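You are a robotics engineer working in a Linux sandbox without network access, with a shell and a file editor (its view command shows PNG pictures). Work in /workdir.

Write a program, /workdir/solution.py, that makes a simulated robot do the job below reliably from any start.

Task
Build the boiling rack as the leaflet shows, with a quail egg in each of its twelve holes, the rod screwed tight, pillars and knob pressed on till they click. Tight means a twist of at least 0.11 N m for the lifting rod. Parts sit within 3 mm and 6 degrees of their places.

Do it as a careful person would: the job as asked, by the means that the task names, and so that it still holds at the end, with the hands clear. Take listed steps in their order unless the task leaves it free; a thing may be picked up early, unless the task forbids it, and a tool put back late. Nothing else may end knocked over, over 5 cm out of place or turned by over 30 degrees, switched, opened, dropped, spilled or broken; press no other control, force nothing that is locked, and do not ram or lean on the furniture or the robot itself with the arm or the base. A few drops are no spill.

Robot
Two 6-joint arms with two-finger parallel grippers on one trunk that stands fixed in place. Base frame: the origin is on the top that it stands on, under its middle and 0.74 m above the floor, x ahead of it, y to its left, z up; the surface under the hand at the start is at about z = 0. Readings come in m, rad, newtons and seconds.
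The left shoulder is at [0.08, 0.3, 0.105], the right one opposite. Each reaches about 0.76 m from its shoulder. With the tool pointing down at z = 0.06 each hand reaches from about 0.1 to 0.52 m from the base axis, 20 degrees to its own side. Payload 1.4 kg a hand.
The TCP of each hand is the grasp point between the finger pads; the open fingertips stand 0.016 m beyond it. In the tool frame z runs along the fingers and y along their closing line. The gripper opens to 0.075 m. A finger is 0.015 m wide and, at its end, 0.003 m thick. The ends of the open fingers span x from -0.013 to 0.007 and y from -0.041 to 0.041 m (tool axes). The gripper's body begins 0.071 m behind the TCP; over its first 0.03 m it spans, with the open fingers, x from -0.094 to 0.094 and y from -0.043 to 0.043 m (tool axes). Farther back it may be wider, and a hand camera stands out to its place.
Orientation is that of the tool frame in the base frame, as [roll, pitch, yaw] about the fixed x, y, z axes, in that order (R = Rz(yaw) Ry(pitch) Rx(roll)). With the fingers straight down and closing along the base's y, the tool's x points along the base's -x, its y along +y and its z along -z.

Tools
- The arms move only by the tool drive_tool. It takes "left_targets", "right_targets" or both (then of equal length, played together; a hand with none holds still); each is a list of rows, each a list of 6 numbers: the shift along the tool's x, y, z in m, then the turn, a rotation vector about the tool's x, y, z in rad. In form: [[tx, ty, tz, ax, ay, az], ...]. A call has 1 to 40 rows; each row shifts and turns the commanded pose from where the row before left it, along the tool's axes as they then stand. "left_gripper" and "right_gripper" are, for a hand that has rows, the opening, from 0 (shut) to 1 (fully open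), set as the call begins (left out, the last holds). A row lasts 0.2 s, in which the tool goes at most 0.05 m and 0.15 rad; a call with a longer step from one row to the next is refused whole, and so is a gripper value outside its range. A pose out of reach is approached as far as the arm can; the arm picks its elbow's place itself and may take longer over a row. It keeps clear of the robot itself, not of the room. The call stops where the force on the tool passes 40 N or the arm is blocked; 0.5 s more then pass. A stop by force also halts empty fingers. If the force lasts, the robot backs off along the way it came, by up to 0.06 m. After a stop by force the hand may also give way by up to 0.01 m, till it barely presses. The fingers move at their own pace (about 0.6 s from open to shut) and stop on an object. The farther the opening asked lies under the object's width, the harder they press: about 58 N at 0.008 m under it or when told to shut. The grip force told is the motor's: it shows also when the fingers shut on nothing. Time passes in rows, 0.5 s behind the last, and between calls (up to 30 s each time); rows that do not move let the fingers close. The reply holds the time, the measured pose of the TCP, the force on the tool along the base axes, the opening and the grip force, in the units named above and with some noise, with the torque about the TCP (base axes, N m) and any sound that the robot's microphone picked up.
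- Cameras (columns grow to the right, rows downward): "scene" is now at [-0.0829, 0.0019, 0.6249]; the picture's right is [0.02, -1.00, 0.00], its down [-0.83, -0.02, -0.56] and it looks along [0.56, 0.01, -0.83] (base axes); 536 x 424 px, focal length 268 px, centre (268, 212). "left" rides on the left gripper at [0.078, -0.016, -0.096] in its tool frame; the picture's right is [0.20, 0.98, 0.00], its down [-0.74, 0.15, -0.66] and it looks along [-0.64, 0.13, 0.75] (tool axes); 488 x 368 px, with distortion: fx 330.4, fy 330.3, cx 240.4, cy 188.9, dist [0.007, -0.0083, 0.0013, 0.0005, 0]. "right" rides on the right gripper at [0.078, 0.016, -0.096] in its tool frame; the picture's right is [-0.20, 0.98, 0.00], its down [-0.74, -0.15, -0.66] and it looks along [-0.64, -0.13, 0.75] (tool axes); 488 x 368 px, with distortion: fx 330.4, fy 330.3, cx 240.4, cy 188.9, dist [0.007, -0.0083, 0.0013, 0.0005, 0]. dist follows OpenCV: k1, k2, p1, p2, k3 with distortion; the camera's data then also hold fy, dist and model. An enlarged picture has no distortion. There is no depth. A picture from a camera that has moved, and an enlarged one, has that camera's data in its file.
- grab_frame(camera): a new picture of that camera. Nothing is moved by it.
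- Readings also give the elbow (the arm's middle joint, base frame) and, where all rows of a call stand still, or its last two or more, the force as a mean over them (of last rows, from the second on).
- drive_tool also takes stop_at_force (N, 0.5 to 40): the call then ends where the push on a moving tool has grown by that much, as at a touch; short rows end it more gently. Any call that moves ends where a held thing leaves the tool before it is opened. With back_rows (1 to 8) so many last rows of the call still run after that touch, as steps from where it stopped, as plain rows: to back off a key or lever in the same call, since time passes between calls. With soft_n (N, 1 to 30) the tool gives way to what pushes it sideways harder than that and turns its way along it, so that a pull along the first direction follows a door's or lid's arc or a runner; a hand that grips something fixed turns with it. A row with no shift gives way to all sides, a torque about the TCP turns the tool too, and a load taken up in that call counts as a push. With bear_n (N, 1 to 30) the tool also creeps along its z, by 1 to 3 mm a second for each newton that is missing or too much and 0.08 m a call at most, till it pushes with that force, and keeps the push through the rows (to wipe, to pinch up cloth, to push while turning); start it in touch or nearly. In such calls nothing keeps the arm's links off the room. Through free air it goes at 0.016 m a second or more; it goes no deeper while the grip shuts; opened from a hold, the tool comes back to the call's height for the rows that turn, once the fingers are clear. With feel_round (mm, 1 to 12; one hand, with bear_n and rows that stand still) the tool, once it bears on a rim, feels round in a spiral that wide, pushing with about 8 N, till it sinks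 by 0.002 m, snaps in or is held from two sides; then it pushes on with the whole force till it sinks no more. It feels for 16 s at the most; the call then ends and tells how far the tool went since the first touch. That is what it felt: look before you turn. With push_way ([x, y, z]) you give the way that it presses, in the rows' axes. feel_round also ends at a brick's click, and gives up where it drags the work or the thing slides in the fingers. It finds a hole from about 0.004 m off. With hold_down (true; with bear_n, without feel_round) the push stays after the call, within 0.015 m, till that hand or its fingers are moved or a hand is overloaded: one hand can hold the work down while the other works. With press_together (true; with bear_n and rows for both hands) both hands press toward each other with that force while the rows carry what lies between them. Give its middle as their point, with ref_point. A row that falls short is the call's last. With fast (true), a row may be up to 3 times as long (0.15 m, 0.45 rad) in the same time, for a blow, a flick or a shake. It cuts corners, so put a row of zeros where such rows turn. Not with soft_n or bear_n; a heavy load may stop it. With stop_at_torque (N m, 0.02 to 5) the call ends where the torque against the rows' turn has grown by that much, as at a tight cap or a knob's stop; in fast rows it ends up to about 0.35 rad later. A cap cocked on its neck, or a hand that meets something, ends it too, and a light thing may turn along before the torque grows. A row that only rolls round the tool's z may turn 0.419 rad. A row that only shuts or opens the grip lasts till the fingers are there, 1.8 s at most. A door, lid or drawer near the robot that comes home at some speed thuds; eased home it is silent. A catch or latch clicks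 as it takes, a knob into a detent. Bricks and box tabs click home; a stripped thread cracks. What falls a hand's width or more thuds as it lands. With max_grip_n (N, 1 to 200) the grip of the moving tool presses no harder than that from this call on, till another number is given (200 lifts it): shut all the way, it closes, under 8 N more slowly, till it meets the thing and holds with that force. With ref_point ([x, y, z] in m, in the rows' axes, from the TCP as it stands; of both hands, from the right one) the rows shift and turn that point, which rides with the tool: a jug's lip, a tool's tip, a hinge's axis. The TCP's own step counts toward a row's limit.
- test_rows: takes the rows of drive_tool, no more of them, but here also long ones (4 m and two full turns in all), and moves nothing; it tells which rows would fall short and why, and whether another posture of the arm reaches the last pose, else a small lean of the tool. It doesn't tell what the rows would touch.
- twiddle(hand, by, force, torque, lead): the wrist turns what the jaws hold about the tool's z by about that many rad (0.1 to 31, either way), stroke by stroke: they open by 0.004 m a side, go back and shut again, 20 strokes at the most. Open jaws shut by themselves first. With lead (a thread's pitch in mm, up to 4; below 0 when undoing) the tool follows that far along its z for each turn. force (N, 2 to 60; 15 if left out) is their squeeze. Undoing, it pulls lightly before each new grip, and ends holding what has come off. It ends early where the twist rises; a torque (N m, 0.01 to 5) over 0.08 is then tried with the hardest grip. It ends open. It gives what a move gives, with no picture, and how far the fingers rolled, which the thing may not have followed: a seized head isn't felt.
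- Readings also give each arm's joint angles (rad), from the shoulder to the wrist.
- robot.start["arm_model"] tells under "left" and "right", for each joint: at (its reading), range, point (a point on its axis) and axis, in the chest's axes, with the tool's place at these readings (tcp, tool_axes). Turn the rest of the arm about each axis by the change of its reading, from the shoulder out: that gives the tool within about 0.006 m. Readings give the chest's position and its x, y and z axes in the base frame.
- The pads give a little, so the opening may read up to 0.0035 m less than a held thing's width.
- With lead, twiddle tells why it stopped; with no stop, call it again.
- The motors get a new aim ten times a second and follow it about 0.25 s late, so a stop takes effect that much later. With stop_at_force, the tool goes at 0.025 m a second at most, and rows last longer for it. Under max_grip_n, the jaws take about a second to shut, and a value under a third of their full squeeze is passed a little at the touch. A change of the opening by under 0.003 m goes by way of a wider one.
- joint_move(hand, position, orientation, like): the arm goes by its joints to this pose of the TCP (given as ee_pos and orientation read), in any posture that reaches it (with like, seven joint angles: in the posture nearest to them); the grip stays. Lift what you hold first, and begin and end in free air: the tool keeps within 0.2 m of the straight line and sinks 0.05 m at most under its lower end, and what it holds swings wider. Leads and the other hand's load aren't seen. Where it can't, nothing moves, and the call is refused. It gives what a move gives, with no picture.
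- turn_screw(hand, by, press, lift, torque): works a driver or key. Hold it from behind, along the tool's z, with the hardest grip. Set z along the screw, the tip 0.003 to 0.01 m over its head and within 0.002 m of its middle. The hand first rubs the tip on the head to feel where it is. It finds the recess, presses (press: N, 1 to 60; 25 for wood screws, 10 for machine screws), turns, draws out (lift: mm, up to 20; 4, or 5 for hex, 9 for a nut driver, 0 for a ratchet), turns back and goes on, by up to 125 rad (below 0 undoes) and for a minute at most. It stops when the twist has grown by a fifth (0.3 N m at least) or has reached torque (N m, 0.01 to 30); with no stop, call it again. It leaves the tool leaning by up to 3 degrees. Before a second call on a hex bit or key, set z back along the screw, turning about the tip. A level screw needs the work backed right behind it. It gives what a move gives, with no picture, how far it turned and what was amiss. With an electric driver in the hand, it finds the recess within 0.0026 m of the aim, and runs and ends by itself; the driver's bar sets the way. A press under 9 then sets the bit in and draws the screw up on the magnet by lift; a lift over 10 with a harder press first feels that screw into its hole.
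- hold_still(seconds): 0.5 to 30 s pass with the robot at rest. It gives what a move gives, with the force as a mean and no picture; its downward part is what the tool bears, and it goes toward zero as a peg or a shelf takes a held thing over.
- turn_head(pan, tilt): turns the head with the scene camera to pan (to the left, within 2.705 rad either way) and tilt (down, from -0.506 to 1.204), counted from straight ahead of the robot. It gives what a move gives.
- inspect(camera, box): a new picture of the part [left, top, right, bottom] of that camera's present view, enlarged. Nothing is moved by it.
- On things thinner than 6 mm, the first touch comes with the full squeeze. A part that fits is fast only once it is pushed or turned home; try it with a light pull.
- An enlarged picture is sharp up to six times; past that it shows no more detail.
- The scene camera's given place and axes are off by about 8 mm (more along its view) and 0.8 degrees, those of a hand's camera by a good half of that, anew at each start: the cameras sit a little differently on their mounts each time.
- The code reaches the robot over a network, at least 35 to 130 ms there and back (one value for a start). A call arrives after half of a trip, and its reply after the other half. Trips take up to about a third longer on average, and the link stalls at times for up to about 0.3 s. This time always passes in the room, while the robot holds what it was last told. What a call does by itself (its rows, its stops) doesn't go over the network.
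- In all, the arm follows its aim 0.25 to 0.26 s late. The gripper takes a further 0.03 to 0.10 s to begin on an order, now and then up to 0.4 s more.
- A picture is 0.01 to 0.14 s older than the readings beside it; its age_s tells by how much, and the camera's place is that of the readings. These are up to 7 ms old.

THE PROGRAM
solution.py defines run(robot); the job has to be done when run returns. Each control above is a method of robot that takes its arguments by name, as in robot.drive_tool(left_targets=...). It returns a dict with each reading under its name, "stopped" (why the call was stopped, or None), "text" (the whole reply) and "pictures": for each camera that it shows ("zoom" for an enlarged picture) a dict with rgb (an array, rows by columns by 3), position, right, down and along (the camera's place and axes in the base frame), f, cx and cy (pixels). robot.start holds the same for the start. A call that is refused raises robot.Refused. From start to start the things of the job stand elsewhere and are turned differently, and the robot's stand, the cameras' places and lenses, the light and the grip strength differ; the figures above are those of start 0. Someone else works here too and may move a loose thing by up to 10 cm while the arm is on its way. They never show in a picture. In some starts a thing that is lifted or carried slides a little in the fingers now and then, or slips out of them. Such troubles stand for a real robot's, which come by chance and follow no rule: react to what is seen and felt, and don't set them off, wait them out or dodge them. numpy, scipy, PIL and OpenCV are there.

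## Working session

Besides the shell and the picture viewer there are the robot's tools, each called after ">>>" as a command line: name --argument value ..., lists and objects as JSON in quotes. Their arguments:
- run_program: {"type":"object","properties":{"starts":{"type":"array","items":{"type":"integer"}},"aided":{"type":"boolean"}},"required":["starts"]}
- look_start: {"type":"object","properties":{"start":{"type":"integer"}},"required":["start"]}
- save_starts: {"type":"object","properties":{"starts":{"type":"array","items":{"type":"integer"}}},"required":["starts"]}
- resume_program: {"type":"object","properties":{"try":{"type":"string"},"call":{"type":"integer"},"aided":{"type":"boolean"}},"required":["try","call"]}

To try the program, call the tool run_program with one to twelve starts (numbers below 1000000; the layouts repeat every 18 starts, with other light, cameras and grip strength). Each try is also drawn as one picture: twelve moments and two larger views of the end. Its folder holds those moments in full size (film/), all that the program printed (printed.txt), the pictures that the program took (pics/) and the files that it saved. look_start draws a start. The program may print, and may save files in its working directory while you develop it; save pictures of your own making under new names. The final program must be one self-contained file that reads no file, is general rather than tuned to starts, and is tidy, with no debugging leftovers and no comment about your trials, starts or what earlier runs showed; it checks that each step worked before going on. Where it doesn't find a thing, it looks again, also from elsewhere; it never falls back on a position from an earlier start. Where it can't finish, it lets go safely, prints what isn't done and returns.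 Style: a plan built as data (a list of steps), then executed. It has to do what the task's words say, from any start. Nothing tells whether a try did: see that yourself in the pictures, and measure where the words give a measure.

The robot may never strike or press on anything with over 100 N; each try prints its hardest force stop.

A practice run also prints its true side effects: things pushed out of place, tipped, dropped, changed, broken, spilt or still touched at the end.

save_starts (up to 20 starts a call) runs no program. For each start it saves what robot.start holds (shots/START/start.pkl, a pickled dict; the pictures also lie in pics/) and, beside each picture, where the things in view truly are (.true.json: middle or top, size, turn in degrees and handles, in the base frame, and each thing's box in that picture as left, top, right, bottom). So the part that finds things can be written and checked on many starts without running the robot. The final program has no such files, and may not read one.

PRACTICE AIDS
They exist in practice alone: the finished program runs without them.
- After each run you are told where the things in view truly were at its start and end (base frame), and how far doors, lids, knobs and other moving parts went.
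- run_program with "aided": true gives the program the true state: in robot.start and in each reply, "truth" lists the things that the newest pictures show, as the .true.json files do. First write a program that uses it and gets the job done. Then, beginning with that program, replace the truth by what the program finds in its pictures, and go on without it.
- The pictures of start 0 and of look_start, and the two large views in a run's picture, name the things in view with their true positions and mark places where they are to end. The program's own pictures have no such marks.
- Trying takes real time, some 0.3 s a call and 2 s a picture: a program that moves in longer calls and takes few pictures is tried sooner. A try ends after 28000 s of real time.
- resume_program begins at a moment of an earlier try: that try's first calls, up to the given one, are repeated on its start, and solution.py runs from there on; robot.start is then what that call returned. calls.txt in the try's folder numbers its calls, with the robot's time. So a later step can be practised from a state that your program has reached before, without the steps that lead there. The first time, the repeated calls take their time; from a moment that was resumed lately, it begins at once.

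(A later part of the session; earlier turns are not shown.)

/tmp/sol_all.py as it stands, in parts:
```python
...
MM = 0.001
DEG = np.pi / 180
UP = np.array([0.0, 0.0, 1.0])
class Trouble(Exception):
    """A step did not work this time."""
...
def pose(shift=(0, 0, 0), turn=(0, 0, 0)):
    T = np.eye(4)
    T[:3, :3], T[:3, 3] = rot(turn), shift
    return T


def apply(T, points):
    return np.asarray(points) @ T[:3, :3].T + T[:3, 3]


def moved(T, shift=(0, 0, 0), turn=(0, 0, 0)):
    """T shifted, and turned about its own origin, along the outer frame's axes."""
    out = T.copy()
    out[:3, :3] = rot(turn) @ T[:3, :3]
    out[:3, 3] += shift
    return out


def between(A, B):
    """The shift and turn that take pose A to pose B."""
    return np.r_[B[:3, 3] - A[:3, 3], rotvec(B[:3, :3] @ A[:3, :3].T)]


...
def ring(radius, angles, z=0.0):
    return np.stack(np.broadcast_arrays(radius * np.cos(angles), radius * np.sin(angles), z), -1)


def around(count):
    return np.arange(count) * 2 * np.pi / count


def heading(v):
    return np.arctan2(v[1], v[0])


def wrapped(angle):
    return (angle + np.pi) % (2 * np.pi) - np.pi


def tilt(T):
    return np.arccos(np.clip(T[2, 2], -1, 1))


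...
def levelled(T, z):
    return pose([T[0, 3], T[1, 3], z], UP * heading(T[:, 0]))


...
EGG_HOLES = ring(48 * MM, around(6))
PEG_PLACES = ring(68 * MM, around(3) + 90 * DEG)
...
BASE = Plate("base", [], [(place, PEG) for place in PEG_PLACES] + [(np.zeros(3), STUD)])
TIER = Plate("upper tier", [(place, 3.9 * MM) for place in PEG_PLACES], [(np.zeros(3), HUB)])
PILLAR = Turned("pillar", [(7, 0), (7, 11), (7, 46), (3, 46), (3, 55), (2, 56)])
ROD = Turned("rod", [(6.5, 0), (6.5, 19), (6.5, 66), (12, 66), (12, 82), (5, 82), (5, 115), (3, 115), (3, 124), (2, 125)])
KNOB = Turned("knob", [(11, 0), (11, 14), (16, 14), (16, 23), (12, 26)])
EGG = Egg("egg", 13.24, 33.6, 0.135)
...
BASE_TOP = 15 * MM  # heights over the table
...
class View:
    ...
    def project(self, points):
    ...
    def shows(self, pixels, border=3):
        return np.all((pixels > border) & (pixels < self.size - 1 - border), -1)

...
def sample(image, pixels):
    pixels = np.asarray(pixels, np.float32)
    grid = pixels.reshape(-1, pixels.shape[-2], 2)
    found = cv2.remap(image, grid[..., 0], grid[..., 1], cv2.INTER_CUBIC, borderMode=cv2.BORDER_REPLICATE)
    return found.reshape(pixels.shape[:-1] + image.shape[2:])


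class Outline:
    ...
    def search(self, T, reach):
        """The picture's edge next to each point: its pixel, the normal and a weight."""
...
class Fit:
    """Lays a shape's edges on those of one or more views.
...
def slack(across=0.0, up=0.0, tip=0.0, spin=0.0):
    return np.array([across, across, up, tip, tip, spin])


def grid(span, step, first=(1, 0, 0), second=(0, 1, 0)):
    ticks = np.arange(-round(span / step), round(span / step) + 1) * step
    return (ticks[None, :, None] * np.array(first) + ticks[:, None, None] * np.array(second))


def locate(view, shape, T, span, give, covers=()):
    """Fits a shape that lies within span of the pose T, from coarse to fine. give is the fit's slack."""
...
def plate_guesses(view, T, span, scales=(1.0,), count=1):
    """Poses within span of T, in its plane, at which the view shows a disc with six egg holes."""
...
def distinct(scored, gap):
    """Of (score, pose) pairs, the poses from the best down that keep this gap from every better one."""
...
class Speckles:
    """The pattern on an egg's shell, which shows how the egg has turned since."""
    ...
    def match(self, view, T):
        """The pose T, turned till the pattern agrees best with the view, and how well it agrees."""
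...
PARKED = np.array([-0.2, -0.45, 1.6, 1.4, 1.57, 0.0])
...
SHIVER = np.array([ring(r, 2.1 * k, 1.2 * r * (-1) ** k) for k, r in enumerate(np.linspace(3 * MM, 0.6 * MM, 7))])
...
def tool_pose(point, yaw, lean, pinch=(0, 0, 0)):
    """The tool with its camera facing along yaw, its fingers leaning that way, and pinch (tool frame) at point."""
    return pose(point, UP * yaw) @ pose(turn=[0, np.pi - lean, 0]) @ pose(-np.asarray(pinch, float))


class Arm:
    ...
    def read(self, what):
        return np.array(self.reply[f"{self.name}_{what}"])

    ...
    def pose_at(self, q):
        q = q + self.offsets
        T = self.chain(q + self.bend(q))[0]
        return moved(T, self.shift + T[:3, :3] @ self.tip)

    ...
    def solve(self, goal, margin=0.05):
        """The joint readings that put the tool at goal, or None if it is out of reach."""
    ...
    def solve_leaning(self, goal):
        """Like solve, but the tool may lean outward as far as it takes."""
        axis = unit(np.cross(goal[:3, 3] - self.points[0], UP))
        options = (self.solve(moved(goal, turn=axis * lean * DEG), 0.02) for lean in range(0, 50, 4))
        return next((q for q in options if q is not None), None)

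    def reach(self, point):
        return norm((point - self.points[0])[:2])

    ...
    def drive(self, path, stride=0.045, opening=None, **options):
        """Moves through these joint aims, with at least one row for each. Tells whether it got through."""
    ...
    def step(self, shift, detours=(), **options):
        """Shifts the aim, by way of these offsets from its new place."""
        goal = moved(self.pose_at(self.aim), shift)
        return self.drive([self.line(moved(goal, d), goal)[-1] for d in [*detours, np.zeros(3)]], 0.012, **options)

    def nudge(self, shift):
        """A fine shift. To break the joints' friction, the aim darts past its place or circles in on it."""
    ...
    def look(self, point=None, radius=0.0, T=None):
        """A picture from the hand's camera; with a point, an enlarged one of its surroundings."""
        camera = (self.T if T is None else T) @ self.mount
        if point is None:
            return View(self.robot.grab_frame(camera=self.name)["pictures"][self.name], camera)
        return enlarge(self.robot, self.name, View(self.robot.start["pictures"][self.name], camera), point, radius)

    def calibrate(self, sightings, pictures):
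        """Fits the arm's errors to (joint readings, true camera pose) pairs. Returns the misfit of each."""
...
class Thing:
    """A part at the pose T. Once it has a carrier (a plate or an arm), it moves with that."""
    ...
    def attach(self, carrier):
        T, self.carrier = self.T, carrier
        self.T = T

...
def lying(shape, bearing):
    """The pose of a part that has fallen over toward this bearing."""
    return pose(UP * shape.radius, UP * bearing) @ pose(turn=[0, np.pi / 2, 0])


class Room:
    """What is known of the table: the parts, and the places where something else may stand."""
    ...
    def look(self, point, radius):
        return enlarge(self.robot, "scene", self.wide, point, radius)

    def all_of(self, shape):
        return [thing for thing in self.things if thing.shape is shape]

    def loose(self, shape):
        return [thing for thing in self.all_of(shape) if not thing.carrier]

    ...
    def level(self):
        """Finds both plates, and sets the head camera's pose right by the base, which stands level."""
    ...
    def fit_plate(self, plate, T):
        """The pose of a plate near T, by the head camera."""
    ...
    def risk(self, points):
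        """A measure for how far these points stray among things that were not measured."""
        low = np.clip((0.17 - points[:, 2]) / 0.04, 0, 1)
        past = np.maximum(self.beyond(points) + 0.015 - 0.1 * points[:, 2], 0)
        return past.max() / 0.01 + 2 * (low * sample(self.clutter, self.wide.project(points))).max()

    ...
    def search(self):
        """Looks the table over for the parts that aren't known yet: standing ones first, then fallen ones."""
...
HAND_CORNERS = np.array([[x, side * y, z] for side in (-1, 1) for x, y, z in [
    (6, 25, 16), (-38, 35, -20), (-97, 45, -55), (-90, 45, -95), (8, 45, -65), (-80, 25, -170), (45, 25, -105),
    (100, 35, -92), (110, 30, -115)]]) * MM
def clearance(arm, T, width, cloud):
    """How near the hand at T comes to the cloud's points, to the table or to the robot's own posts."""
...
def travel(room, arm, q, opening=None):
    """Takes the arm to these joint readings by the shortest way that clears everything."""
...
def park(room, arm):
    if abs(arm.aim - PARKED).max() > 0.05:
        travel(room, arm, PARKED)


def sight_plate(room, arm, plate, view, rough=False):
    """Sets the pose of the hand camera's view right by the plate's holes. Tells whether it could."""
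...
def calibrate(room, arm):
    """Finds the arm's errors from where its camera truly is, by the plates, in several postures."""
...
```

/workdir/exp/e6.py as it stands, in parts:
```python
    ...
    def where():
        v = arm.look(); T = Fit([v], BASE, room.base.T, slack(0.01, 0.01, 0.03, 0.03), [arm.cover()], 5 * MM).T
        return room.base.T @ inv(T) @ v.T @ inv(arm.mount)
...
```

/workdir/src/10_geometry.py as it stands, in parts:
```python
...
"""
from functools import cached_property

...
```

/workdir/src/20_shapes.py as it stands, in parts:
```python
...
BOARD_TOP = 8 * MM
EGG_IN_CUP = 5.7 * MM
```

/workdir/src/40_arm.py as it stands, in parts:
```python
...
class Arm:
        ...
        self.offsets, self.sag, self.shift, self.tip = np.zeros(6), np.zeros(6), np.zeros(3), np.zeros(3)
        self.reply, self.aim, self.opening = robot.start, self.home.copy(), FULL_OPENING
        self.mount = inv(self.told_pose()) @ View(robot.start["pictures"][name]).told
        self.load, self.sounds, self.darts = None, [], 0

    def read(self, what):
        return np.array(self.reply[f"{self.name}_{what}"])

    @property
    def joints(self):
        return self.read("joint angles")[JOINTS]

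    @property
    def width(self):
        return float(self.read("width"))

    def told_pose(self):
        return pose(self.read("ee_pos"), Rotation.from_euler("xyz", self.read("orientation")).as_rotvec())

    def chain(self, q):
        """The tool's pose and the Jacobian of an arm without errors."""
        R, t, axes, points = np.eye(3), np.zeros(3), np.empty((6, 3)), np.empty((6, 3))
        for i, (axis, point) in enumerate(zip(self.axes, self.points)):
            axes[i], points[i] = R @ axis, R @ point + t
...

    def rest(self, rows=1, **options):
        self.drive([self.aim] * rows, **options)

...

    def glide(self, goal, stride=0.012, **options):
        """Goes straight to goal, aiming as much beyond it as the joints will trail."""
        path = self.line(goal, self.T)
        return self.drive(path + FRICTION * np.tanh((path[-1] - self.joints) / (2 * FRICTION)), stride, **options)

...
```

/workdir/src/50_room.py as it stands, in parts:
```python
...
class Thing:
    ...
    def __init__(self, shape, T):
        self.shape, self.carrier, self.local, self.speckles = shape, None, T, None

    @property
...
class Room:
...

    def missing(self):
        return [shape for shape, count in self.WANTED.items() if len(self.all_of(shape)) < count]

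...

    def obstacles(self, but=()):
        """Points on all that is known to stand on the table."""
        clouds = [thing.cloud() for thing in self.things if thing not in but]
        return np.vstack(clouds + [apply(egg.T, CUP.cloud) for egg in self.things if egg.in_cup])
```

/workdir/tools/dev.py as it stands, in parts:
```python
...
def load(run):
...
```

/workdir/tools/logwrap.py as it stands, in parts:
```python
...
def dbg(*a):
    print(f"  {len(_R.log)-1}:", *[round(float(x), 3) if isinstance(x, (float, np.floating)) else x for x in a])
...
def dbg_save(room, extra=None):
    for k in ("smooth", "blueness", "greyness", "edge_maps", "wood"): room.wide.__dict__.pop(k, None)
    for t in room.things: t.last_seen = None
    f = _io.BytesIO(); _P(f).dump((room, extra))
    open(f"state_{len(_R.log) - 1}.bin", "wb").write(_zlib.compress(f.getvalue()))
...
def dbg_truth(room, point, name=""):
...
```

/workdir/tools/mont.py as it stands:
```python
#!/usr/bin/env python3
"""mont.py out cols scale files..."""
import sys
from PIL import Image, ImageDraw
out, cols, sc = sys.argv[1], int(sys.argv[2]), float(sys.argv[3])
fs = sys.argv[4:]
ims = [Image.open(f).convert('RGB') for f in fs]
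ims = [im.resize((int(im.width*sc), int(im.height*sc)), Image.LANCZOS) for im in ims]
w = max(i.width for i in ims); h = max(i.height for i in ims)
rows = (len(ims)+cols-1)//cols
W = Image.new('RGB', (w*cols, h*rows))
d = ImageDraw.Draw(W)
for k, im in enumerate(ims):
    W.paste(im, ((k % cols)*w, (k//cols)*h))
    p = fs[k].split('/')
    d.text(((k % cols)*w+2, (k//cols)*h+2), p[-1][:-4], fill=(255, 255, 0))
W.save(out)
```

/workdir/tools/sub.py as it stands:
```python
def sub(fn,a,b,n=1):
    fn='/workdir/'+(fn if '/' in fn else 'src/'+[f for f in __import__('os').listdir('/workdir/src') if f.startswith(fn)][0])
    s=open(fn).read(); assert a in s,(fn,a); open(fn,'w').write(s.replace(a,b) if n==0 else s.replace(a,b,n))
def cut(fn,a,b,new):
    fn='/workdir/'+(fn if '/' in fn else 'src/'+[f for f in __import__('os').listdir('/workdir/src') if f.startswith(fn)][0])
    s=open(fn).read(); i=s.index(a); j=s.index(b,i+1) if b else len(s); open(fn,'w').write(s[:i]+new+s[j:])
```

```bash
cd /workdir && cat > src/70_hands.py <<'EOF'

# ---------------------------------------------------------------- picking up and carrying

class Grip:
    """How a kind of part is handled. Lengths are given in mm.

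    height: where it is pinched, over its foot; depth: that point on the tool's z; gap: the air on each side
    between the open fingers; mouth: how high over its seat it first touches; play: how far off it may be there.
    """

    def __init__(self, height, depth, width, gap, force, mouth, play):
        self.height, self.pinch, self.width, self.force = height * MM, UP * depth * MM, width * MM, force
        self.opening, self.mouth, self.play = (width + 2 * gap) * MM, mouth * MM, play * MM
        self.rise = max(mouth + 10, 22) * MM

    def tool(self, T, yaw, lean):
        return T @ tool_pose(UP * self.height, yaw, lean, self.pinch)


GRIPS = {
    PILLAR: Grip(35, 11.5, 14, 8, 200, 10, 0.8),
    EGG: Grip(19, 9.5, 27, 5, 9, 1, 1.0),
    TIER: Grip(10.5, 9, 24, 8, 200, 10, 1.0),
    ROD: Grip(78, 10, 24, 9, 200, 66, 0.8),
    KNOB: Grip(18.5, 7, 32, 7, 200, 10, 0.8),
}
YAWS = around(24)
LEANS = np.array([0, 6, 12, -8, 18, 24, -16, 30, 36, 42, 48]) * DEG
LEANS_WHEN_FALLEN = np.array([-90, 90, -75, 75, -65, -60, -56, -52, 56, 52, 48, 44, -105, 105]) * DEG
LIFT = 22 * MM  # frees a part from its cup or peg

Carry = namedtuple("Carry", "cost thing arm yaw lean goal", defaults=[None] * 5)


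def posture_costs(room, arm, thing, T, lean, rise):
    """For each of YAWS, counted about the thing's axis: how awkward it is to hold it at T so, with this lean."""
    grip, cloud = GRIPS[thing.shape], room.obstacles(but=[thing])
    offset = cloud - apply(T, UP * grip.height)
    cloud = cloud[(offset[:, 2] > -5 * MM) | (norm(offset[:, :2], axis=1) > 0.05)]
    costs = np.full(len(YAWS), np.inf)
    for i, yaw in enumerate(YAWS):
        poses = [moved(grip.tool(T, yaw, lean), UP * rise * part) for part in (1, 0.5, 0)]
        aside = abs(wrapped(heading(poses[0][:, 1]) - np.pi / 2 - heading(T[:3, 3] - arm.points[0])))
        slant = np.pi - tilt(poses[0])
        high = arm.solve(poses[0]) if aside < 2 and abs(poses[0][2, 1]) < 0.2 and slant < 1.15 else None
        low = None if high is None else arm.solve(poses[-1])
        if low is not None:
            gap = min(clearance(arm, tool, grip.opening, cloud) for tool in poses)
            leeway = min(arm.leeway(high), arm.leeway(low), (low[2] - 0.3) / 3)
            costs[i] = ((max(0.012 - gap, 0) / 0.0035) ** 2 + room.risk(apply(poses[-1], HAND_CORNERS)) + 1.5 * slant
                        + 12 * max(0.14 - leeway, 0) + 0.2 * aside ** 2 + 2 * arm.reach(T[:3, 3]))
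    return costs


def plan_carry(room, thing, goals, rise):
    """The best way to carry a thing to one of the goals."""
    best = Carry(np.inf)
    turns = np.subtract.outer(range(len(YAWS)), range(len(YAWS)))
    barred = np.where((turns % (len(YAWS) // 3) > 0) & (thing.shape is TIER), np.inf, 0)
    for lean in LEANS_WHEN_FALLEN if thing.fallen else LEANS:
        for arm in room.arms:
            least = 2 * min(arm.reach(goal[:3, 3]) for goal in goals) + 1.5 * abs(lean) * (not thing.fallen)
            if least + 2 * arm.reach(thing.middle) > best.cost:
                continue
            taking = posture_costs(room, arm, thing, thing.T, lean, LIFT)
            for goal in goals if taking.min() + least < best.cost else []:
                total = (barred + posture_costs(room, arm, thing, goal, lean, rise)).min(1) + taking
                if total.min() < best.cost:
                    best = Carry(total.min(), thing, arm, YAWS[total.argmin()], lean, goal)
    dbg("plan", thing.shape.name, thing.middle, best.cost, *([best.arm.name, np.array([best.yaw, best.lean]) / DEG, best.goal[:3, 3]] if best.arm else []))
    return best


def plan_route(room, thing, goal):
    """The next carry on a thing's way to goal. A part that can't go straight there gets a new grip on the table."""
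    direct = plan_carry(room, thing, [goal], GRIPS[thing.shape].rise)
    if direct.cost < 5 or thing.shape is TIER:
        return direct
    giver, taker = room.nearer_arm(thing.middle), room.nearer_arm(goal[:3, 3])
    spots = distinct([(-(giver.reach(spot) - 0.28) ** 2 - (taker.reach(spot) - 0.28) ** 2, pose(spot))
                      for spot in room.bare_spots()], 0.05)[:6]
    options = [(direct.cost, direct)]
    if spots and thing.shape in (PILLAR, KNOB):
        stand = plan_carry(room, thing, spots, LIFT)
        onward = plan_carry(room, Thing(thing.shape, stand.goal), [goal], LIFT) if stand.arm else stand
        options.append((stand.cost + onward.cost, stand))
    if spots and thing.fallen:
        inward = [heading(taker.points[0] - spot[:3, 3]) for spot in spots]
        lay = plan_carry(room, thing, [spot @ lying(thing.shape, bearing + turn) for spot, bearing in
                                       zip(spots[:3], inward) for turn in (-1.4, 1.4)], LIFT)
        options.append((lay.cost + 12, lay))
    return min(options, key=lambda option: option[0])[1]


def see(room, arm, thing, T, span, tip=0.0):
    """The pose of a thing near T, as the hand's camera sees it. tip is how far it may be expected to tilt."""
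    shape, middle = thing.shape, Thing(thing.shape, T).middle
    view = arm.look() if shape is TIER else arm.look(middle, max(0.42 * shape.height, shape.radius) + span + 4 * MM)
    covers = room.covers(middle, but=[thing])
    if shape is TIER:
        T = plate_guesses(view, T, 0.02)[0] if span > 10 * MM else T
        T = Fit([view], shape, T, slack(0.01, 0.01, 0.05, 0.1), covers, 4 * MM).T
        fit = Fit([view], shape, T, slack(0.01, 0.01, 0.05, 0.1), covers, 1 * MM)
    else:
        fit = locate(view, shape, T, span, slack(span, span, tip * (shape is not EGG), 0.05 * (tilt(T) > 1)), covers)
    dbg("see", shape.name, "share", fit.share, fit.count, "agree", fit.agreement(), "off", between(T, fit.T) * [1e3, 1e3, 1e3, 57.3, 57.3, 57.3], "pinch", apply(inv(arm.T) @ fit.T, UP * GRIPS[shape].height) / MM)
    if fit.share < 0.4 or fit.count < 25:
        raise Trouble(f"the {shape.name} isn't where it should be")
    if shape is EGG and thing.speckles:
        T, agreement = thing.speckles.match(view, fit.T)
        T, agreement = thing.speckles.match(view, Fit([view], EGG, T, slack(span, span), covers, 0.6 * MM).T)
        dbg("speckles", tilt(T) / DEG, agreement)
        return T if agreement > 0.5 else fit.T
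    if shape is EGG and span < 5 * MM:
        thing.speckles = Speckles(view, fit.T)
    return fit.T


def close_in(room, arm, thing, seen, tolerance):
    """Centres the open fingers on a thing that was seen at this pose. Returns its pose as last seen."""
    grip = GRIPS[thing.shape]
    for tries in range(12):
        seen = see(room, arm, thing, seen, 4 * MM)
        shift = apply(seen, UP * grip.height) - apply(arm.T, grip.pinch)
        dbg("pick error", shift @ arm.T[:3, :3] / MM)
        if np.all(abs(shift @ arm.T[:3, :3]) < np.array(tolerance) * MM * (1 + tries / 10)):
            return seen
        arm.nudge(shift)
    raise Trouble(f"the fingers can't be centred on the {thing.shape.name}")


def grasp(room, arm, thing, seen, tolerance):
    thing.T = close_in(room, arm, thing, seen, tolerance)
    arm.rest(4, opening=0, max_grip_n=GRIPS[thing.shape].force)
    dbg("gripped", arm.width / MM, arm.read("finger_force"))
    arm.load = thing
    thing.attach(arm)


def approach(room, arm, thing, yaw, lean):
    """Brings the open fingers round a thing, after a look at it from above. Returns its pose as seen."""
    grip = GRIPS[thing.shape]
    for other in room.arms:
        if other is not arm:
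            park(room, other)
    above = UP * (0.018 if thing.shape is ROD else thing.shape.height - grip.height + 0.03)
    q = arm.solve_leaning(moved(grip.tool(thing.T, yaw, lean), above))
    if q is None:
        raise Trouble(f"the {thing.shape.name} is out of reach")
    travel(room, arm, q, grip.opening + 0.015)
    seen = see(room, arm, thing, thing.T, 14 * MM)
    arm.glide(grip.tool(seen, yaw, lean), opening=grip.opening)
    return seen


def pick(room, arm, thing, yaw, lean):
    thing.speckles = None
    seen = approach(room, arm, thing, yaw, lean)
    grasp(room, arm, thing, seen, (1.5, 0.6 if thing.shape is EGG else 0.9, 1.3))
    arm.glide(moved(arm.T, UP * LIFT))
    see_load(room, arm)


def holds(arm):
    return arm.load is not None and arm.width > GRIPS[arm.load.shape].width - 7 * MM


def see_load(room, arm):
    """Measures how the held part sits in the fingers."""
    if not holds(arm):
        raise Trouble(f"the {arm.load.shape.name} isn't in the hand")
    arm.load.T = see(room, arm, arm.load, arm.load.T, 4 * MM, 0.02)


def carry(room, arm, goal, rise):
    """Takes the held part to this height over goal."""
    thing = arm.load
    up = thing.local[:3, 2]
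    lean, yaw = np.arctan2(-up[0], -up[2]), heading(thing.local[1]) - np.pi / 2
    costs = posture_costs(room, arm, thing, goal @ pose(turn=UP * yaw), lean, rise)
    every = len(YAWS) // 3 if thing.shape is TIER else 1
    for turn in YAWS[::every][np.argsort(costs[::every])][:np.sum(costs[::every] < 14)]:
        q = arm.solve(moved(goal @ pose(turn=UP * turn), UP * rise) @ inv(thing.local), 0.02)
        if q is not None:
            travel(room, arm, q)
            return see_load(room, arm)
    raise Trouble(f"the {thing.shape.name} can't be brought to its place as it is held")


def release(arm, carrier=None):
    thing, arm.load = arm.load, None
    thing.attach(carrier)
    arm.rest(3, opening=GRIPS[thing.shape].opening)


def draw_back(arm, rise):
    path = [arm.solve_leaning(moved(arm.T, UP * rise * part)) for part in (0.3, 0.6, 1)]
    arm.drive([q for q in path if q is not None], 0.015)


def set_down(room, arm, goal):
    """Sets the held part on the table."""
    thing = arm.load
    carry(room, arm, goal, LIFT)
    righted = moved(thing.T, goal[:3, 3] - thing.T[:3, 3], np.cross(thing.T[:3, 2], goal[:3, 2]))
    arm.glide(moved(righted, -UP * 3 * MM) @ inv(thing.local), 0.006)
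    release(arm)
    thing.T = moved(goal, (thing.T[:3, 3] - goal[:3, 3]) * [1, 1, 0])
    draw_back(arm, 0.04)


# ---------------------------------------------------------------- fitting parts to the rack

def track_rack(room, arm, rough=False):
    """Notes where the rack stands, by the hand's camera. Returns the motion that sets the hand's pose right."""
    view = arm.look()
    told, before = view.T, room.base.T
    if not sight_plate(room, arm, room.top_plate, view, rough):
        raise Trouble("the rack isn't where it was")
    room.base.T = levelled(told @ inv(view.T) @ before, BASE_TOP)
    return room.base.T @ inv(before) @ view.T @ inv(told)


def off_seat(room, arm, seat):
    """The shift and turn that would take the held part to its seat, a pose in the base's frame."""
    thing = arm.load
    if not holds(arm):
        raise Trouble(f"the {thing.shape.name} isn't in the hand")
    T = room.fit_plate(thing, thing.T) if thing.shape is TIER else track_rack(room, arm) @ thing.T
    goal = room.base.T @ seat
    spin = wrapped(3 * (heading(goal[:, 0]) - heading(T[:, 0]))) / 3 * (thing.shape is TIER)
    return goal[:3, 3] - T[:3, 3], np.cross(T[:3, 2], UP) + UP * spin


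def line_up(room, arm, seat):
    """Brings the held part upright and just over the mouth of its seat. Returns the air that is left."""
    thing, grip = arm.load, GRIPS[arm.load.shape]
    for tries in range(20):
        shift, turn = off_seat(room, arm, seat)
        aside, air, ease = norm(shift[:2]), -shift[2] - grip.mouth, 1 + tries / 15
        dbg("line up", shift[:2] / MM, "air", air / MM, "turn", turn / DEG)
        straight = norm(turn) < (0.7 if thing.shape is TIER else 1.6) * DEG * ease
        if straight and aside < grip.play * ease and air < 5 * MM:
            return air
        shift[2] = np.clip(air, 2 * MM + min(aside / 2, 2 * MM), 4 * MM) - air
        if not straight or norm(shift) > 5 * MM:
            arm.glide(moved(thing.T, shift, turn) @ inv(thing.local))
        else:
            arm.nudge(shift)
    raise Trouble(f"the {thing.shape.name} can't be lined up")


def set_in(room, arm, seat):
    """Sets the held part into the mouth of its seat, shaking it a little. Returns how far it has yet to sink."""
    grip = GRIPS[arm.load.shape]
    inside = max(grip.mouth - 3 * MM, 1.2 * MM)
    for attempt in range(5):
        depth = line_up(room, arm, seat) + arm.slop + 1.5 * MM
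        arm.step(arm.T[:3, 3] - arm.pose_at(arm.aim)[:3, 3] - UP * depth, [UP * 3 * MM, *(0.7 * SHIVER)])
        for _ in range(3):
            shift, turn = off_seat(room, arm, seat)
            dbg("set in", shift / MM, "turn", turn / DEG, "lag", arm.lag / MM, "slop", arm.slop / MM)
            if -shift[2] < inside:
                return -shift[2]
            arm.step(shift * [1, 1, 0] - UP * 2.5 * MM, (0.8 + 0.15 * attempt) * SHIVER)
        arm.glide(moved(arm.T, UP * 6 * MM))
        see_load(room, arm)
    raise Trouble(f"the {arm.load.shape.name} doesn't go into its place")


def leave(room, arm, seat):
    """Lets go of a part that sits in its seat."""
    thing = arm.load
    release(arm, room.base)
    thing.local = seat


def press_on(room, arm, seat):
    """Presses the held part home till it clicks."""
    arm.sounds = []
    for push in [set_in(room, arm, seat)] + [5 * MM] * 9:
        if arm.heard("snap", "click"):
            break
        arm.step(-UP * push, 0.3 * SHIVER[3:])
        dbg("press", arm.read("ft_force"), arm.lag / MM)
    arm.relax()
    if not arm.heard("snap", "click"):
        raise Trouble(f"the {arm.load.shape.name} doesn't click")
    dbg("PRESSED", *[x * 1000 for x in off_seat(room, arm, seat)])
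    leave(room, arm, seat)
    draw_back(arm, 0.035)


def lay_egg(room, arm, seat):
    """Stands the held egg in its hole, and sets it right again if it leans when let go."""
    egg = arm.load
    for tries in range(4):
        set_in(room, arm, seat)
        release(arm, room.base)
        seen, egg.local = egg.T, seat
        seen = see(room, arm, egg, seen, 4 * MM)
        dbg("EGG LEFT", tilt(seen) / DEG, dbg_truth(room, egg.middle, "fresh"))
        if tilt(seen) < (3.8 + 0.4 * tries) * DEG or tries == 3:
            return draw_back(arm, 0.035)
        grasp(room, arm, egg, seen, (2, 1.5, 2))
        arm.glide(moved(arm.T, UP * 6 * MM))
        see_load(room, arm)


def lay_tier(room, arm, seat):
    """Lowers the held tier over the pillars' pins."""
    left = set_in(room, arm, seat)
    for _ in range(4):
        arm.step(-UP * max(left, 2 * MM), 0.5 * SHIVER)
        shift, turn = off_seat(room, arm, seat)
        left = -shift[2]
        dbg("TIER", shift / MM, turn / DEG)
        if left < 1.5 * MM and norm(turn[:2]) < 1.2 * DEG:
            leave(room, arm, seat)
            return draw_back(arm, 0.03)
    raise Trouble("the upper tier doesn't sink onto the pillars")


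def set_rod(room, arm, seat):
    """Slides the held rod down through the hub, onto the stud."""
    left = set_in(room, arm, seat)
    for _ in range(14):
        arm.step(-UP * np.clip(left - THREAD, 3 * MM, 10 * MM), 0.3 * SHIVER)
        left = -off_seat(room, arm, seat)[0][2]
        dbg("rod left", left / MM, "lag", arm.lag / MM, "slop", arm.slop / MM)
        if left < THREAD + 1.2 * MM:
            arm.relax()
            release(arm, room.base)
            return arm.rest(opening=0.06)
        if arm.lag > arm.slop + 18 * MM:
            break
    arm.glide(moved(arm.T, UP * (GRIPS[ROD].rise - left)), 0.006)
    raise Trouble("the rod sticks on its way down")


# ---------------------------------------------------------------- screwing the rod tight

def plan_stroke(room, rod):
    """The longest clockwise stroke on the rod: the arm, its yaw at the start, its lean and the angle."""
    best = (0,)
    for lean in LEANS:
        for arm in room.arms:
            easy = posture_costs(room, arm, rod, moved(rod.T, -UP * 4 * MM), lean, 12 * MM) < 3.5 + 1.5 * abs(lean)
            for first in range(len(YAWS)):
                steps = np.argmin(np.roll(easy, -first - 1)[::-1]) - 1
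                merit = steps * (1 - abs(lean)) * (1 - arm.reach(rod.middle))
                if merit > best[0]:
                    best = merit, arm, YAWS[first], lean, steps * YAWS[1]
    if not best[0]:
        raise Trouble("no hand can turn the rod")
    dbg("stroke", best[1].name, np.array(best[2:]) / DEG)
    return best[1:]


def swing(arm, start, centre, angles, **options):
    """Swings the tool from the pose start through these angles, round the upright through centre."""
    path = [arm.solve(pose(centre, UP * angle) @ pose(-centre) @ start, 0.005) for angle in angles]
    if any(q is None for q in path):
        raise Trouble(f"the {arm.name} hand can't reach round the rod")
    return arm.drive(path, **options)


def twist(arm):
    """The torque against a clockwise turn about the upright, from the wrist's last joint."""
    return arm.read("torque") @ arm.T[:3, 2] / arm.T[2, 2]


def stroke(room, arm, span, twists):
    """Turns the held rod by span, bearing down on it. Tells whether it got tight.

    The last part of the thread goes in short turns. The rod is tight once the twist has grown well past
    what the task asks and the whole rack begins to follow, which takes more than that.
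    """
    centre, start = arm.load.middle, moved(arm.T, -UP * (arm.slop + 4 * MM))
    left = -off_seat(room, arm, pose())[0][2]
    angles = -np.linspace(0, span, round(span / (7.5 * DEG)) + 1)
    free = 1 + int(np.sum(-angles[1:] < (left - 0.3 * MM) / PITCH * 2 * np.pi))
    if not swing(arm, start, centre, angles[:free], **({"stop_at_torque": 0.25} if free > 1 else {})):
        return False
    twists += [twist(arm)] * (free > 2)
    dbg("STROKE left", left / MM, "free", free, "twist", twist(arm), "force", arm.read("ft_force"))
    for angle in angles[free:]:
        before = room.base.T
        swing(arm, start, centre, [angle])
        track_rack(room, arm, rough=True)
        follows = between(before, room.base.T)[5] < -2 * DEG
        growth = twist(arm) - np.median(twists)
        dbg("fine", angle / DEG, "twist", twist(arm), "growth", growth, "rack", between(before, room.base.T)[5] / DEG, "lag", arm.lag / MM)
        if follows and (growth > 1.3 * TIGHT or arm.lag > arm.slop + 16 * MM) or growth > 3.5 * TIGHT:
            return True
        start = moved(start, -UP * 5 * MM * follows)
    return False


def screw_tight(room):
    rod, grip = room.all_of(ROD)[0], GRIPS[ROD]
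    rod.T = pose(rod.T[:3, 3])
    arm, yaw, lean, span = plan_stroke(room, rod)
    seen, twists = approach(room, arm, rod, yaw, lean), [0.1]
    for _ in range(int(2 * THREAD / PITCH * 2 * np.pi / span)):
        grasp(room, arm, rod, seen, (2, 1.3, 2.5))
        tight = stroke(room, arm, span, twists)
        arm.relax()
        release(arm, room.base)
        if tight:
            collar = apply(track_rack(room, arm) @ see(room, arm, rod, pose(rod.T[:3, 3]), 4 * MM), UP * grip.height)
            rod.T = levelled(pose(collar), BASE_TOP)
            dbg("TIGHT", rod.local[:3, 3] / MM, arm.sounds)
            return arm.rest(opening=0.06)
        seen = pose(apply(rod.T, UP * grip.height) - UP * grip.height)
        start = grip.tool(seen, yaw, lean)
        back = wrapped(heading(arm.T[:, 1]) - heading(start[:, 1]) + span / 2) - span / 2
        swing(arm, start, seen[:3, 3], np.linspace(back, 0, int(abs(back) / 0.14) + 2)[1:])
    raise Trouble("the rod doesn't get tight")

EOF
cat > src/80_steps.py <<'EOF'

# ---------------------------------------------------------------- the plan

def prepare(room):
    """Clears the head camera's view, surveys the table and calibrates the arms."""
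    for arm in room.arms:
        if abs(arm.aim - PARKED).max() > 0.05:
            arm.drive([arm.aim + [0, -0.15, -0.05, 0, 0, 0], PARKED])
    room.level()
    room.search()
    for arm in room.arms:
        calibrate(room, arm)
    look_elsewhere(room)


def choose(room, shape, seat):
    """The next carry toward a seat. The parts of the nearer arm are kept for the seats that are far off."""
    things, goal = room.loose(shape), room.base.T @ seat
    later = [apply(room.base.T, place) for place in EGG_PLACES if room.vacant(pose(place))] if shape is EGG else []
    places = [goal[:3, 3]] + [place for place in later if norm(place - goal[:3, 3]) > 0.01]
    if not things:
        raise Trouble(f"no {shape.name} is in sight")
    stretch = np.array([[min(arm.reach(thing.middle) ** 6 + (arm.reach(place) + place[2]) ** 6 for arm in room.arms)
                         for thing in things] for place in places])
    stretch[linear_sum_assignment(stretch)] = 0
    best = Carry(np.inf)
    for index in np.argsort(stretch[0]):
        best = min(best, plan_route(room, things[index], goal), key=lambda option: option.cost)
        if best.cost < 3.5:
            break
    if best.cost > 25:
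        raise Trouble(f"no hand can take the {shape.name} to its place")
    return best


def fetch(room, shape, seat):
    """Takes a part of this shape in hand, so that it can be set in this seat. Returns the arm."""
    for _ in range(5):
        way = choose(room, shape, seat)
        pick(room, way.arm, way.thing, way.yaw, way.lean)
        if norm(way.goal - room.base.T @ seat) < 1e-6:
            return way.arm
        set_down(room, way.arm, way.goal)
    raise Trouble(f"no grip suits the {shape.name}")


def mount(room, shape, holder, places, fit):
    """Fits a part of this shape at each of the holder's places that is still vacant, the farthest first."""
    while True:
        frame = inv(room.base.T) @ room.all_of(holder)[0].T
        seats = [frame @ pose(place) for place in places if room.vacant(frame @ pose(place))]
        if not seats:
            return
        seat = max(seats, key=lambda seat: min(arm.reach(apply(room.base.T, seat[:3, 3])) for arm in room.arms))
        arm = next((arm for arm in room.arms if arm.load), None) or fetch(room, shape, seat)
        if shape is TIER:
            room.base.T = levelled(room.fit_plate(room.base, room.base.T), BASE_TOP)
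        carry(room, arm, room.base.T @ seat, GRIPS[shape].rise)
        fit(room, arm, seat)
        dbg("MOUNTED", shape.name, dbg_save(room))


def stand_clear(room):
    """Takes the hands out of the way. A hand keeps a part that it still holds."""
    for arm in room.arms:
        arm.rest()
        arm.aim = arm.joints if arm.lag < 0 else arm.aim
        if arm.load and not holds(arm):
            release(arm)
        if abs(arm.aim - PARKED).max() > 0.05:
            draw_back(arm, 0.035)
            park(room, arm)


def take_stock(room):
    """After a trouble: finds the rack and all loose parts anew."""
    stand_clear(room)
    room.refresh()
    look_elsewhere(room)


PLAN = [
    ("look the table over", prepare, ()),
    ("press the three pillars onto the base", mount, (PILLAR, BASE, PEG_PLACES, press_on)),
    ("stand six eggs in the base", mount, (EGG, BASE, EGG_SEATS, lay_egg)),
    ("lay the upper tier on the pillars", mount, (TIER, BASE, [TIER_SEAT], lay_tier)),
    ("set the rod through the hub", mount, (ROD, BASE, [np.zeros(3)], set_rod)),
    ("screw the rod tight", screw_tight, ()),
    ("stand six eggs in the upper tier", mount, (EGG, TIER, EGG_SEATS, lay_egg)),
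    ("press the knob onto the rod", mount, (KNOB, ROD, [KNOB_SEAT], press_on)),
]


def carry_out(room, words, action, arguments):
    """Does one step of the plan, and tries again as long as there is hope. Tells whether it got done."""
    troubles = []
    while troubles.count(len(room.mounted())) < 5:
        try:
            if troubles and action is not prepare:
                take_stock(room)
            action(room, *arguments)
            return True
        except (Trouble, room.robot.Refused) as trouble:
            print(f"Trouble in the step '{words}': {trouble}")
            troubles.append(len(room.mounted()))
    return False


def run(robot):
    room, todo = Room(robot), list(PLAN)
    while todo and carry_out(room, *todo[0]):
        print(f"Done: {todo.pop(0)[0]}")
        dbg("saved", dbg_save(room))
    try:
        for arm in room.arms:
            if holds(arm):
                set_down(room, arm, arm.load.taken_from)
        stand_clear(room)
    except (Trouble, robot.Refused) as trouble:
        print(f"The hands aren't clear: {trouble}")
    for words, _, _ in todo:
        print(f"Not done: {words}")
EOF
python3 - <<'EOF'
exec(open('/workdir/tools/sub.py').read())
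sub('10','from functools import','from collections import namedtuple\nfrom functools import')
sub('20','''EGG_IN_CUP = 5.7 * MM
''','''EGG_IN_CUP = 5.7 * MM

EGG_SEATS = EGG_HOLES - UP * 8 * MM  # places of a part's origin on the part that holds it
TIER_SEAT = UP * 49 * MM
KNOB_SEAT = UP * 115 * MM
EGG_PLACES = np.vstack([EGG_SEATS, EGG_SEATS + TIER_SEAT])
THREAD, PITCH, TIGHT = 5.5 * MM, 1 * MM, 0.11
''')
sub('40','''    def rest(self''','''    def heard(self, *words):
        return any(word in sound for sound in self.sounds for word in words)

    def relax(self):
        """Ends all pushing."""
        self.drive([self.joints])

    def rest(self''')
sub('40','''    def glide(self''','''    @property
    def lag(self):
        """How far the aim lies under the tool."""
        return (self.T - self.pose_at(self.aim))[2, 3]

    def glide(self''')
sub('50','''        self.shape, self.carrier, self.local, self.speckles = shape, None, T, None
''','''        self.shape, self.carrier, self.local, self.speckles, self.taken_from = shape, None, T, None, T
''')
sub('50','''    @property
    def in_cup(self):
        return bool(self.shape is EGG and not self.carrier and tilt(self.T) < 1)
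''','''    @property
    def fallen(self):
        return bool(tilt(self.T) > 1)

    @property
    def in_cup(self):
        return self.shape is EGG and not self.carrier and not self.fallen
''')
sub('50','''    def missing(self):''','''    def mounted(self):
        return [thing for thing in self.things if thing.carrier and thing.carrier is self.base]

    def vacant(self, seat):
        return all(norm((thing.local - seat)[:3, 3]) > 0.012 for thing in self.mounted())

    @property
    def top_plate(self):
        return self.tier if self.tier in self.mounted() else self.base

    def nearer_arm(self, point):
        return min(self.arms, key=lambda arm: arm.reach(point))

    def missing(self):''')
sub('50','''    def obstacles(self''','''    def bare_spots(self):
        """Places on the table with nothing near them."""
        spots = grid(0.5, 0.025).reshape(-1, 3) + [0.65, 0, 0]
        around_each = self.wide.project(spots[:, None] + np.vstack([ring(r, around(12)) for r in (0.015, 0.03, 0.045)]))
        bare = (sample(self.wide.wood, around_each).min(1) > 0.5) & self.wide.shows(around_each).all(1)
        return spots[bare & (cKDTree(self.obstacles()[:, :2]).query(spots[:, :2])[0] > 0.055)]

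    def obstacles(self''')
EOF
ls runs/009_start5/pics | head -60; cat runs/009_start5/printed.txt | grep -v egg | head -40
```

```text
000_left.json
000_left.png
000_right.json
000_right.png
000_scene.json
000_scene.png
003_scene.json
003_scene.png
004_zoom.json
004_zoom.png
005_zoom.json
005_zoom.png
006_scene.json
006_scene.png
007_zoom.json
007_zoom.png
008_zoom.json
008_zoom.png
009_zoom.json
009_zoom.png
010_zoom.json
010_zoom.png
011_zoom.json
011_zoom.png
012_zoom.json
012_zoom.png
013_zoom.json
013_zoom.png
014_zoom.json
014_zoom.png
015_zoom.json
015_zoom.png
016_zoom.json
016_zoom.png
017_zoom.json
017_zoom.png
018_zoom.json
018_zoom.png
019_zoom.json
019_zoom.png
020_zoom.json
020_zoom.png
021_zoom.json
021_zoom.png
022_zoom.json
022_zoom.png
023_zoom.json
023_zoom.png
024_zoom.json
024_zoom.png
026_zoom.json
026_zoom.png
027_zoom.json
027_zoom.png
028_zoom.json
028_zoom.png
029_zoom.json
029_zoom.png
030_zoom.json
030_zoom.png
  22: candidate pillar [ 343.23 -477.78   -0.  ] score 0.397 share 0.764 123 agree 0.393
  23: candidate pillar [ 462.74 -532.88    0.  ] score 0.388 share 0.803 118 agree 0.437
  24: candidate pillar [ 310.44 -378.22   -0.  ] score 0.382 share 0.84 142 agree 0.433
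  25: candidate pillar [ 23.41 -35.44  -0.  ] score 0.378 share 0.511 115 agree 0.233
  26: candidate pillar [583.93 129.32   0.  ] score 0.297 share 0.352 56 agree 0.219
  27: candidate pillar [639.12 128.21   0.  ] score 0.286 share 0.218 34 agree 0.169
  28: candidate pillar [381.63 175.09   0.  ] score 0.276 share 0.289 52 agree 0.202
  29: candidate rod [333.54 165.71   8.  ] score 0.241 share 0.213 72 agree 0.146
  30: candidate rod [  9.56 -35.13   8.  ] score 0.24 share 0.483 145 agree 0.168
  31: candidate rod [352.73 140.24   8.  ] score 0.224 share 0.456 154 agree 0.209
  32: candidate rod [578.51 122.69   8.  ] score 0.219 share 0.177 56 agree 0.15
  33: candidate rod [578.75   7.52   8.  ] score 0.219 share 0.222 69 agree 0.171
  34: candidate knob [ 349.82 -597.31   -0.  ] score 0.532 share 0.876 170 agree 0.543
  49: candidate rod [575.59 134.17  12.  ] score 0.288 share 0.29 86 agree 0.188
  50: candidate rod [ 605.16 -569.54   12.  ] score 0.275 share 0.169 42 agree 0.162
  51: candidate rod [ 497.31 -647.15   12.  ] score 0.265 share 0.195 50 agree 0.189
  52: candidate rod [ 408.33 -583.21   12.  ] score 0.261 share 0.107 30 agree 0.169
  53: candidate rod [46.09 37.7  12.  ] score 0.256 share 0.345 128 agree 0.165
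  53: missing ['rod']
  53: viewpoints left 142
  53: travel left option 16 cost 3.397
  56: sight base share 0.998 424 [-3.03  1.26  1.54  0.99  1.28 -0.17]
  59: sight upper tier share 1.0 442 [-6.67  1.95 -0.54  1.29  1.51 -0.3 ]
  62: sight upper tier share 0.949 333 [-10.41  -1.09  -3.53   0.78   2.    -0.33]
  65: sight upper tier share 0.588 240 [-11.63   1.1   -6.     1.05   1.93  -0.43]
  68: sight upper tier share 0.995 428 [-10.69   1.7   -0.62   0.9    2.03  -0.36]
  71: sight base share 0.884 358 [-4.    3.29 -1.65  1.23  1.3  -0.06]
  74: sight upper tier share 0.995 400 [-12.44   3.32 -10.26   1.15   2.07  -0.07]
  77: sight base share 0.941 364 [-9.08  5.88  0.78  1.02  1.47 -0.31]
  80: sight upper tier share 1.0 401 [-16.79  -2.29  -1.78   0.41   2.19  -0.38]
  83: sight upper tier share 0.998 407 [-14.19  -0.52  -2.91   0.93   1.85  -0.49]
  83: travel left option 16 cost 2.974
  84: calibrated left misfit [4.61 2.05 4.49 2.2  3.57 4.78 3.22 7.74 0.61 3.88] off [-0.09 -1.16 -2.07 -1.88  0.54  0.07] sag [-0.    0.06  0.1   0.07 -0.   -0.  ] shift [-0.52  6.36 -0.38] mount [ 73.71 -17.65 -91.55]
  84: viewpoints right 342
  87: sight base share 0.983 416 [-8.99 -8.77 -6.52 -2.66 -1.05  3.13]
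  90: sight upper tier share 0.997 380 [-9.59 -3.19 -7.28 -1.67 -2.33  2.81]
  93: sight base share 0.975 393 [-2.45 -2.99  1.95 -2.19 -1.1   2.9 ]
  96: sight base share 0.983 402 [ -6.29 -10.17  -2.46  -3.38  -0.85   2.09]
  99: sight upper tier share 1.0 414 [-3.41  0.82  1.97 -1.3  -1.61  2.97]
  102: sight upper tier share 1.0 373 [-0.49 -2.71  5.26 -1.09 -2.37  1.63]
```

```bash
cd /workdir && python3 tools/mont.py /tmp/m.png 2 1.7 runs/009_start5/pics/003_scene.png runs/009_start1/pics/003_scene.png runs/013_start16/pics/003_scene.png runs/009_start3/pics/003_scene.png
```

```text
(no output)
```

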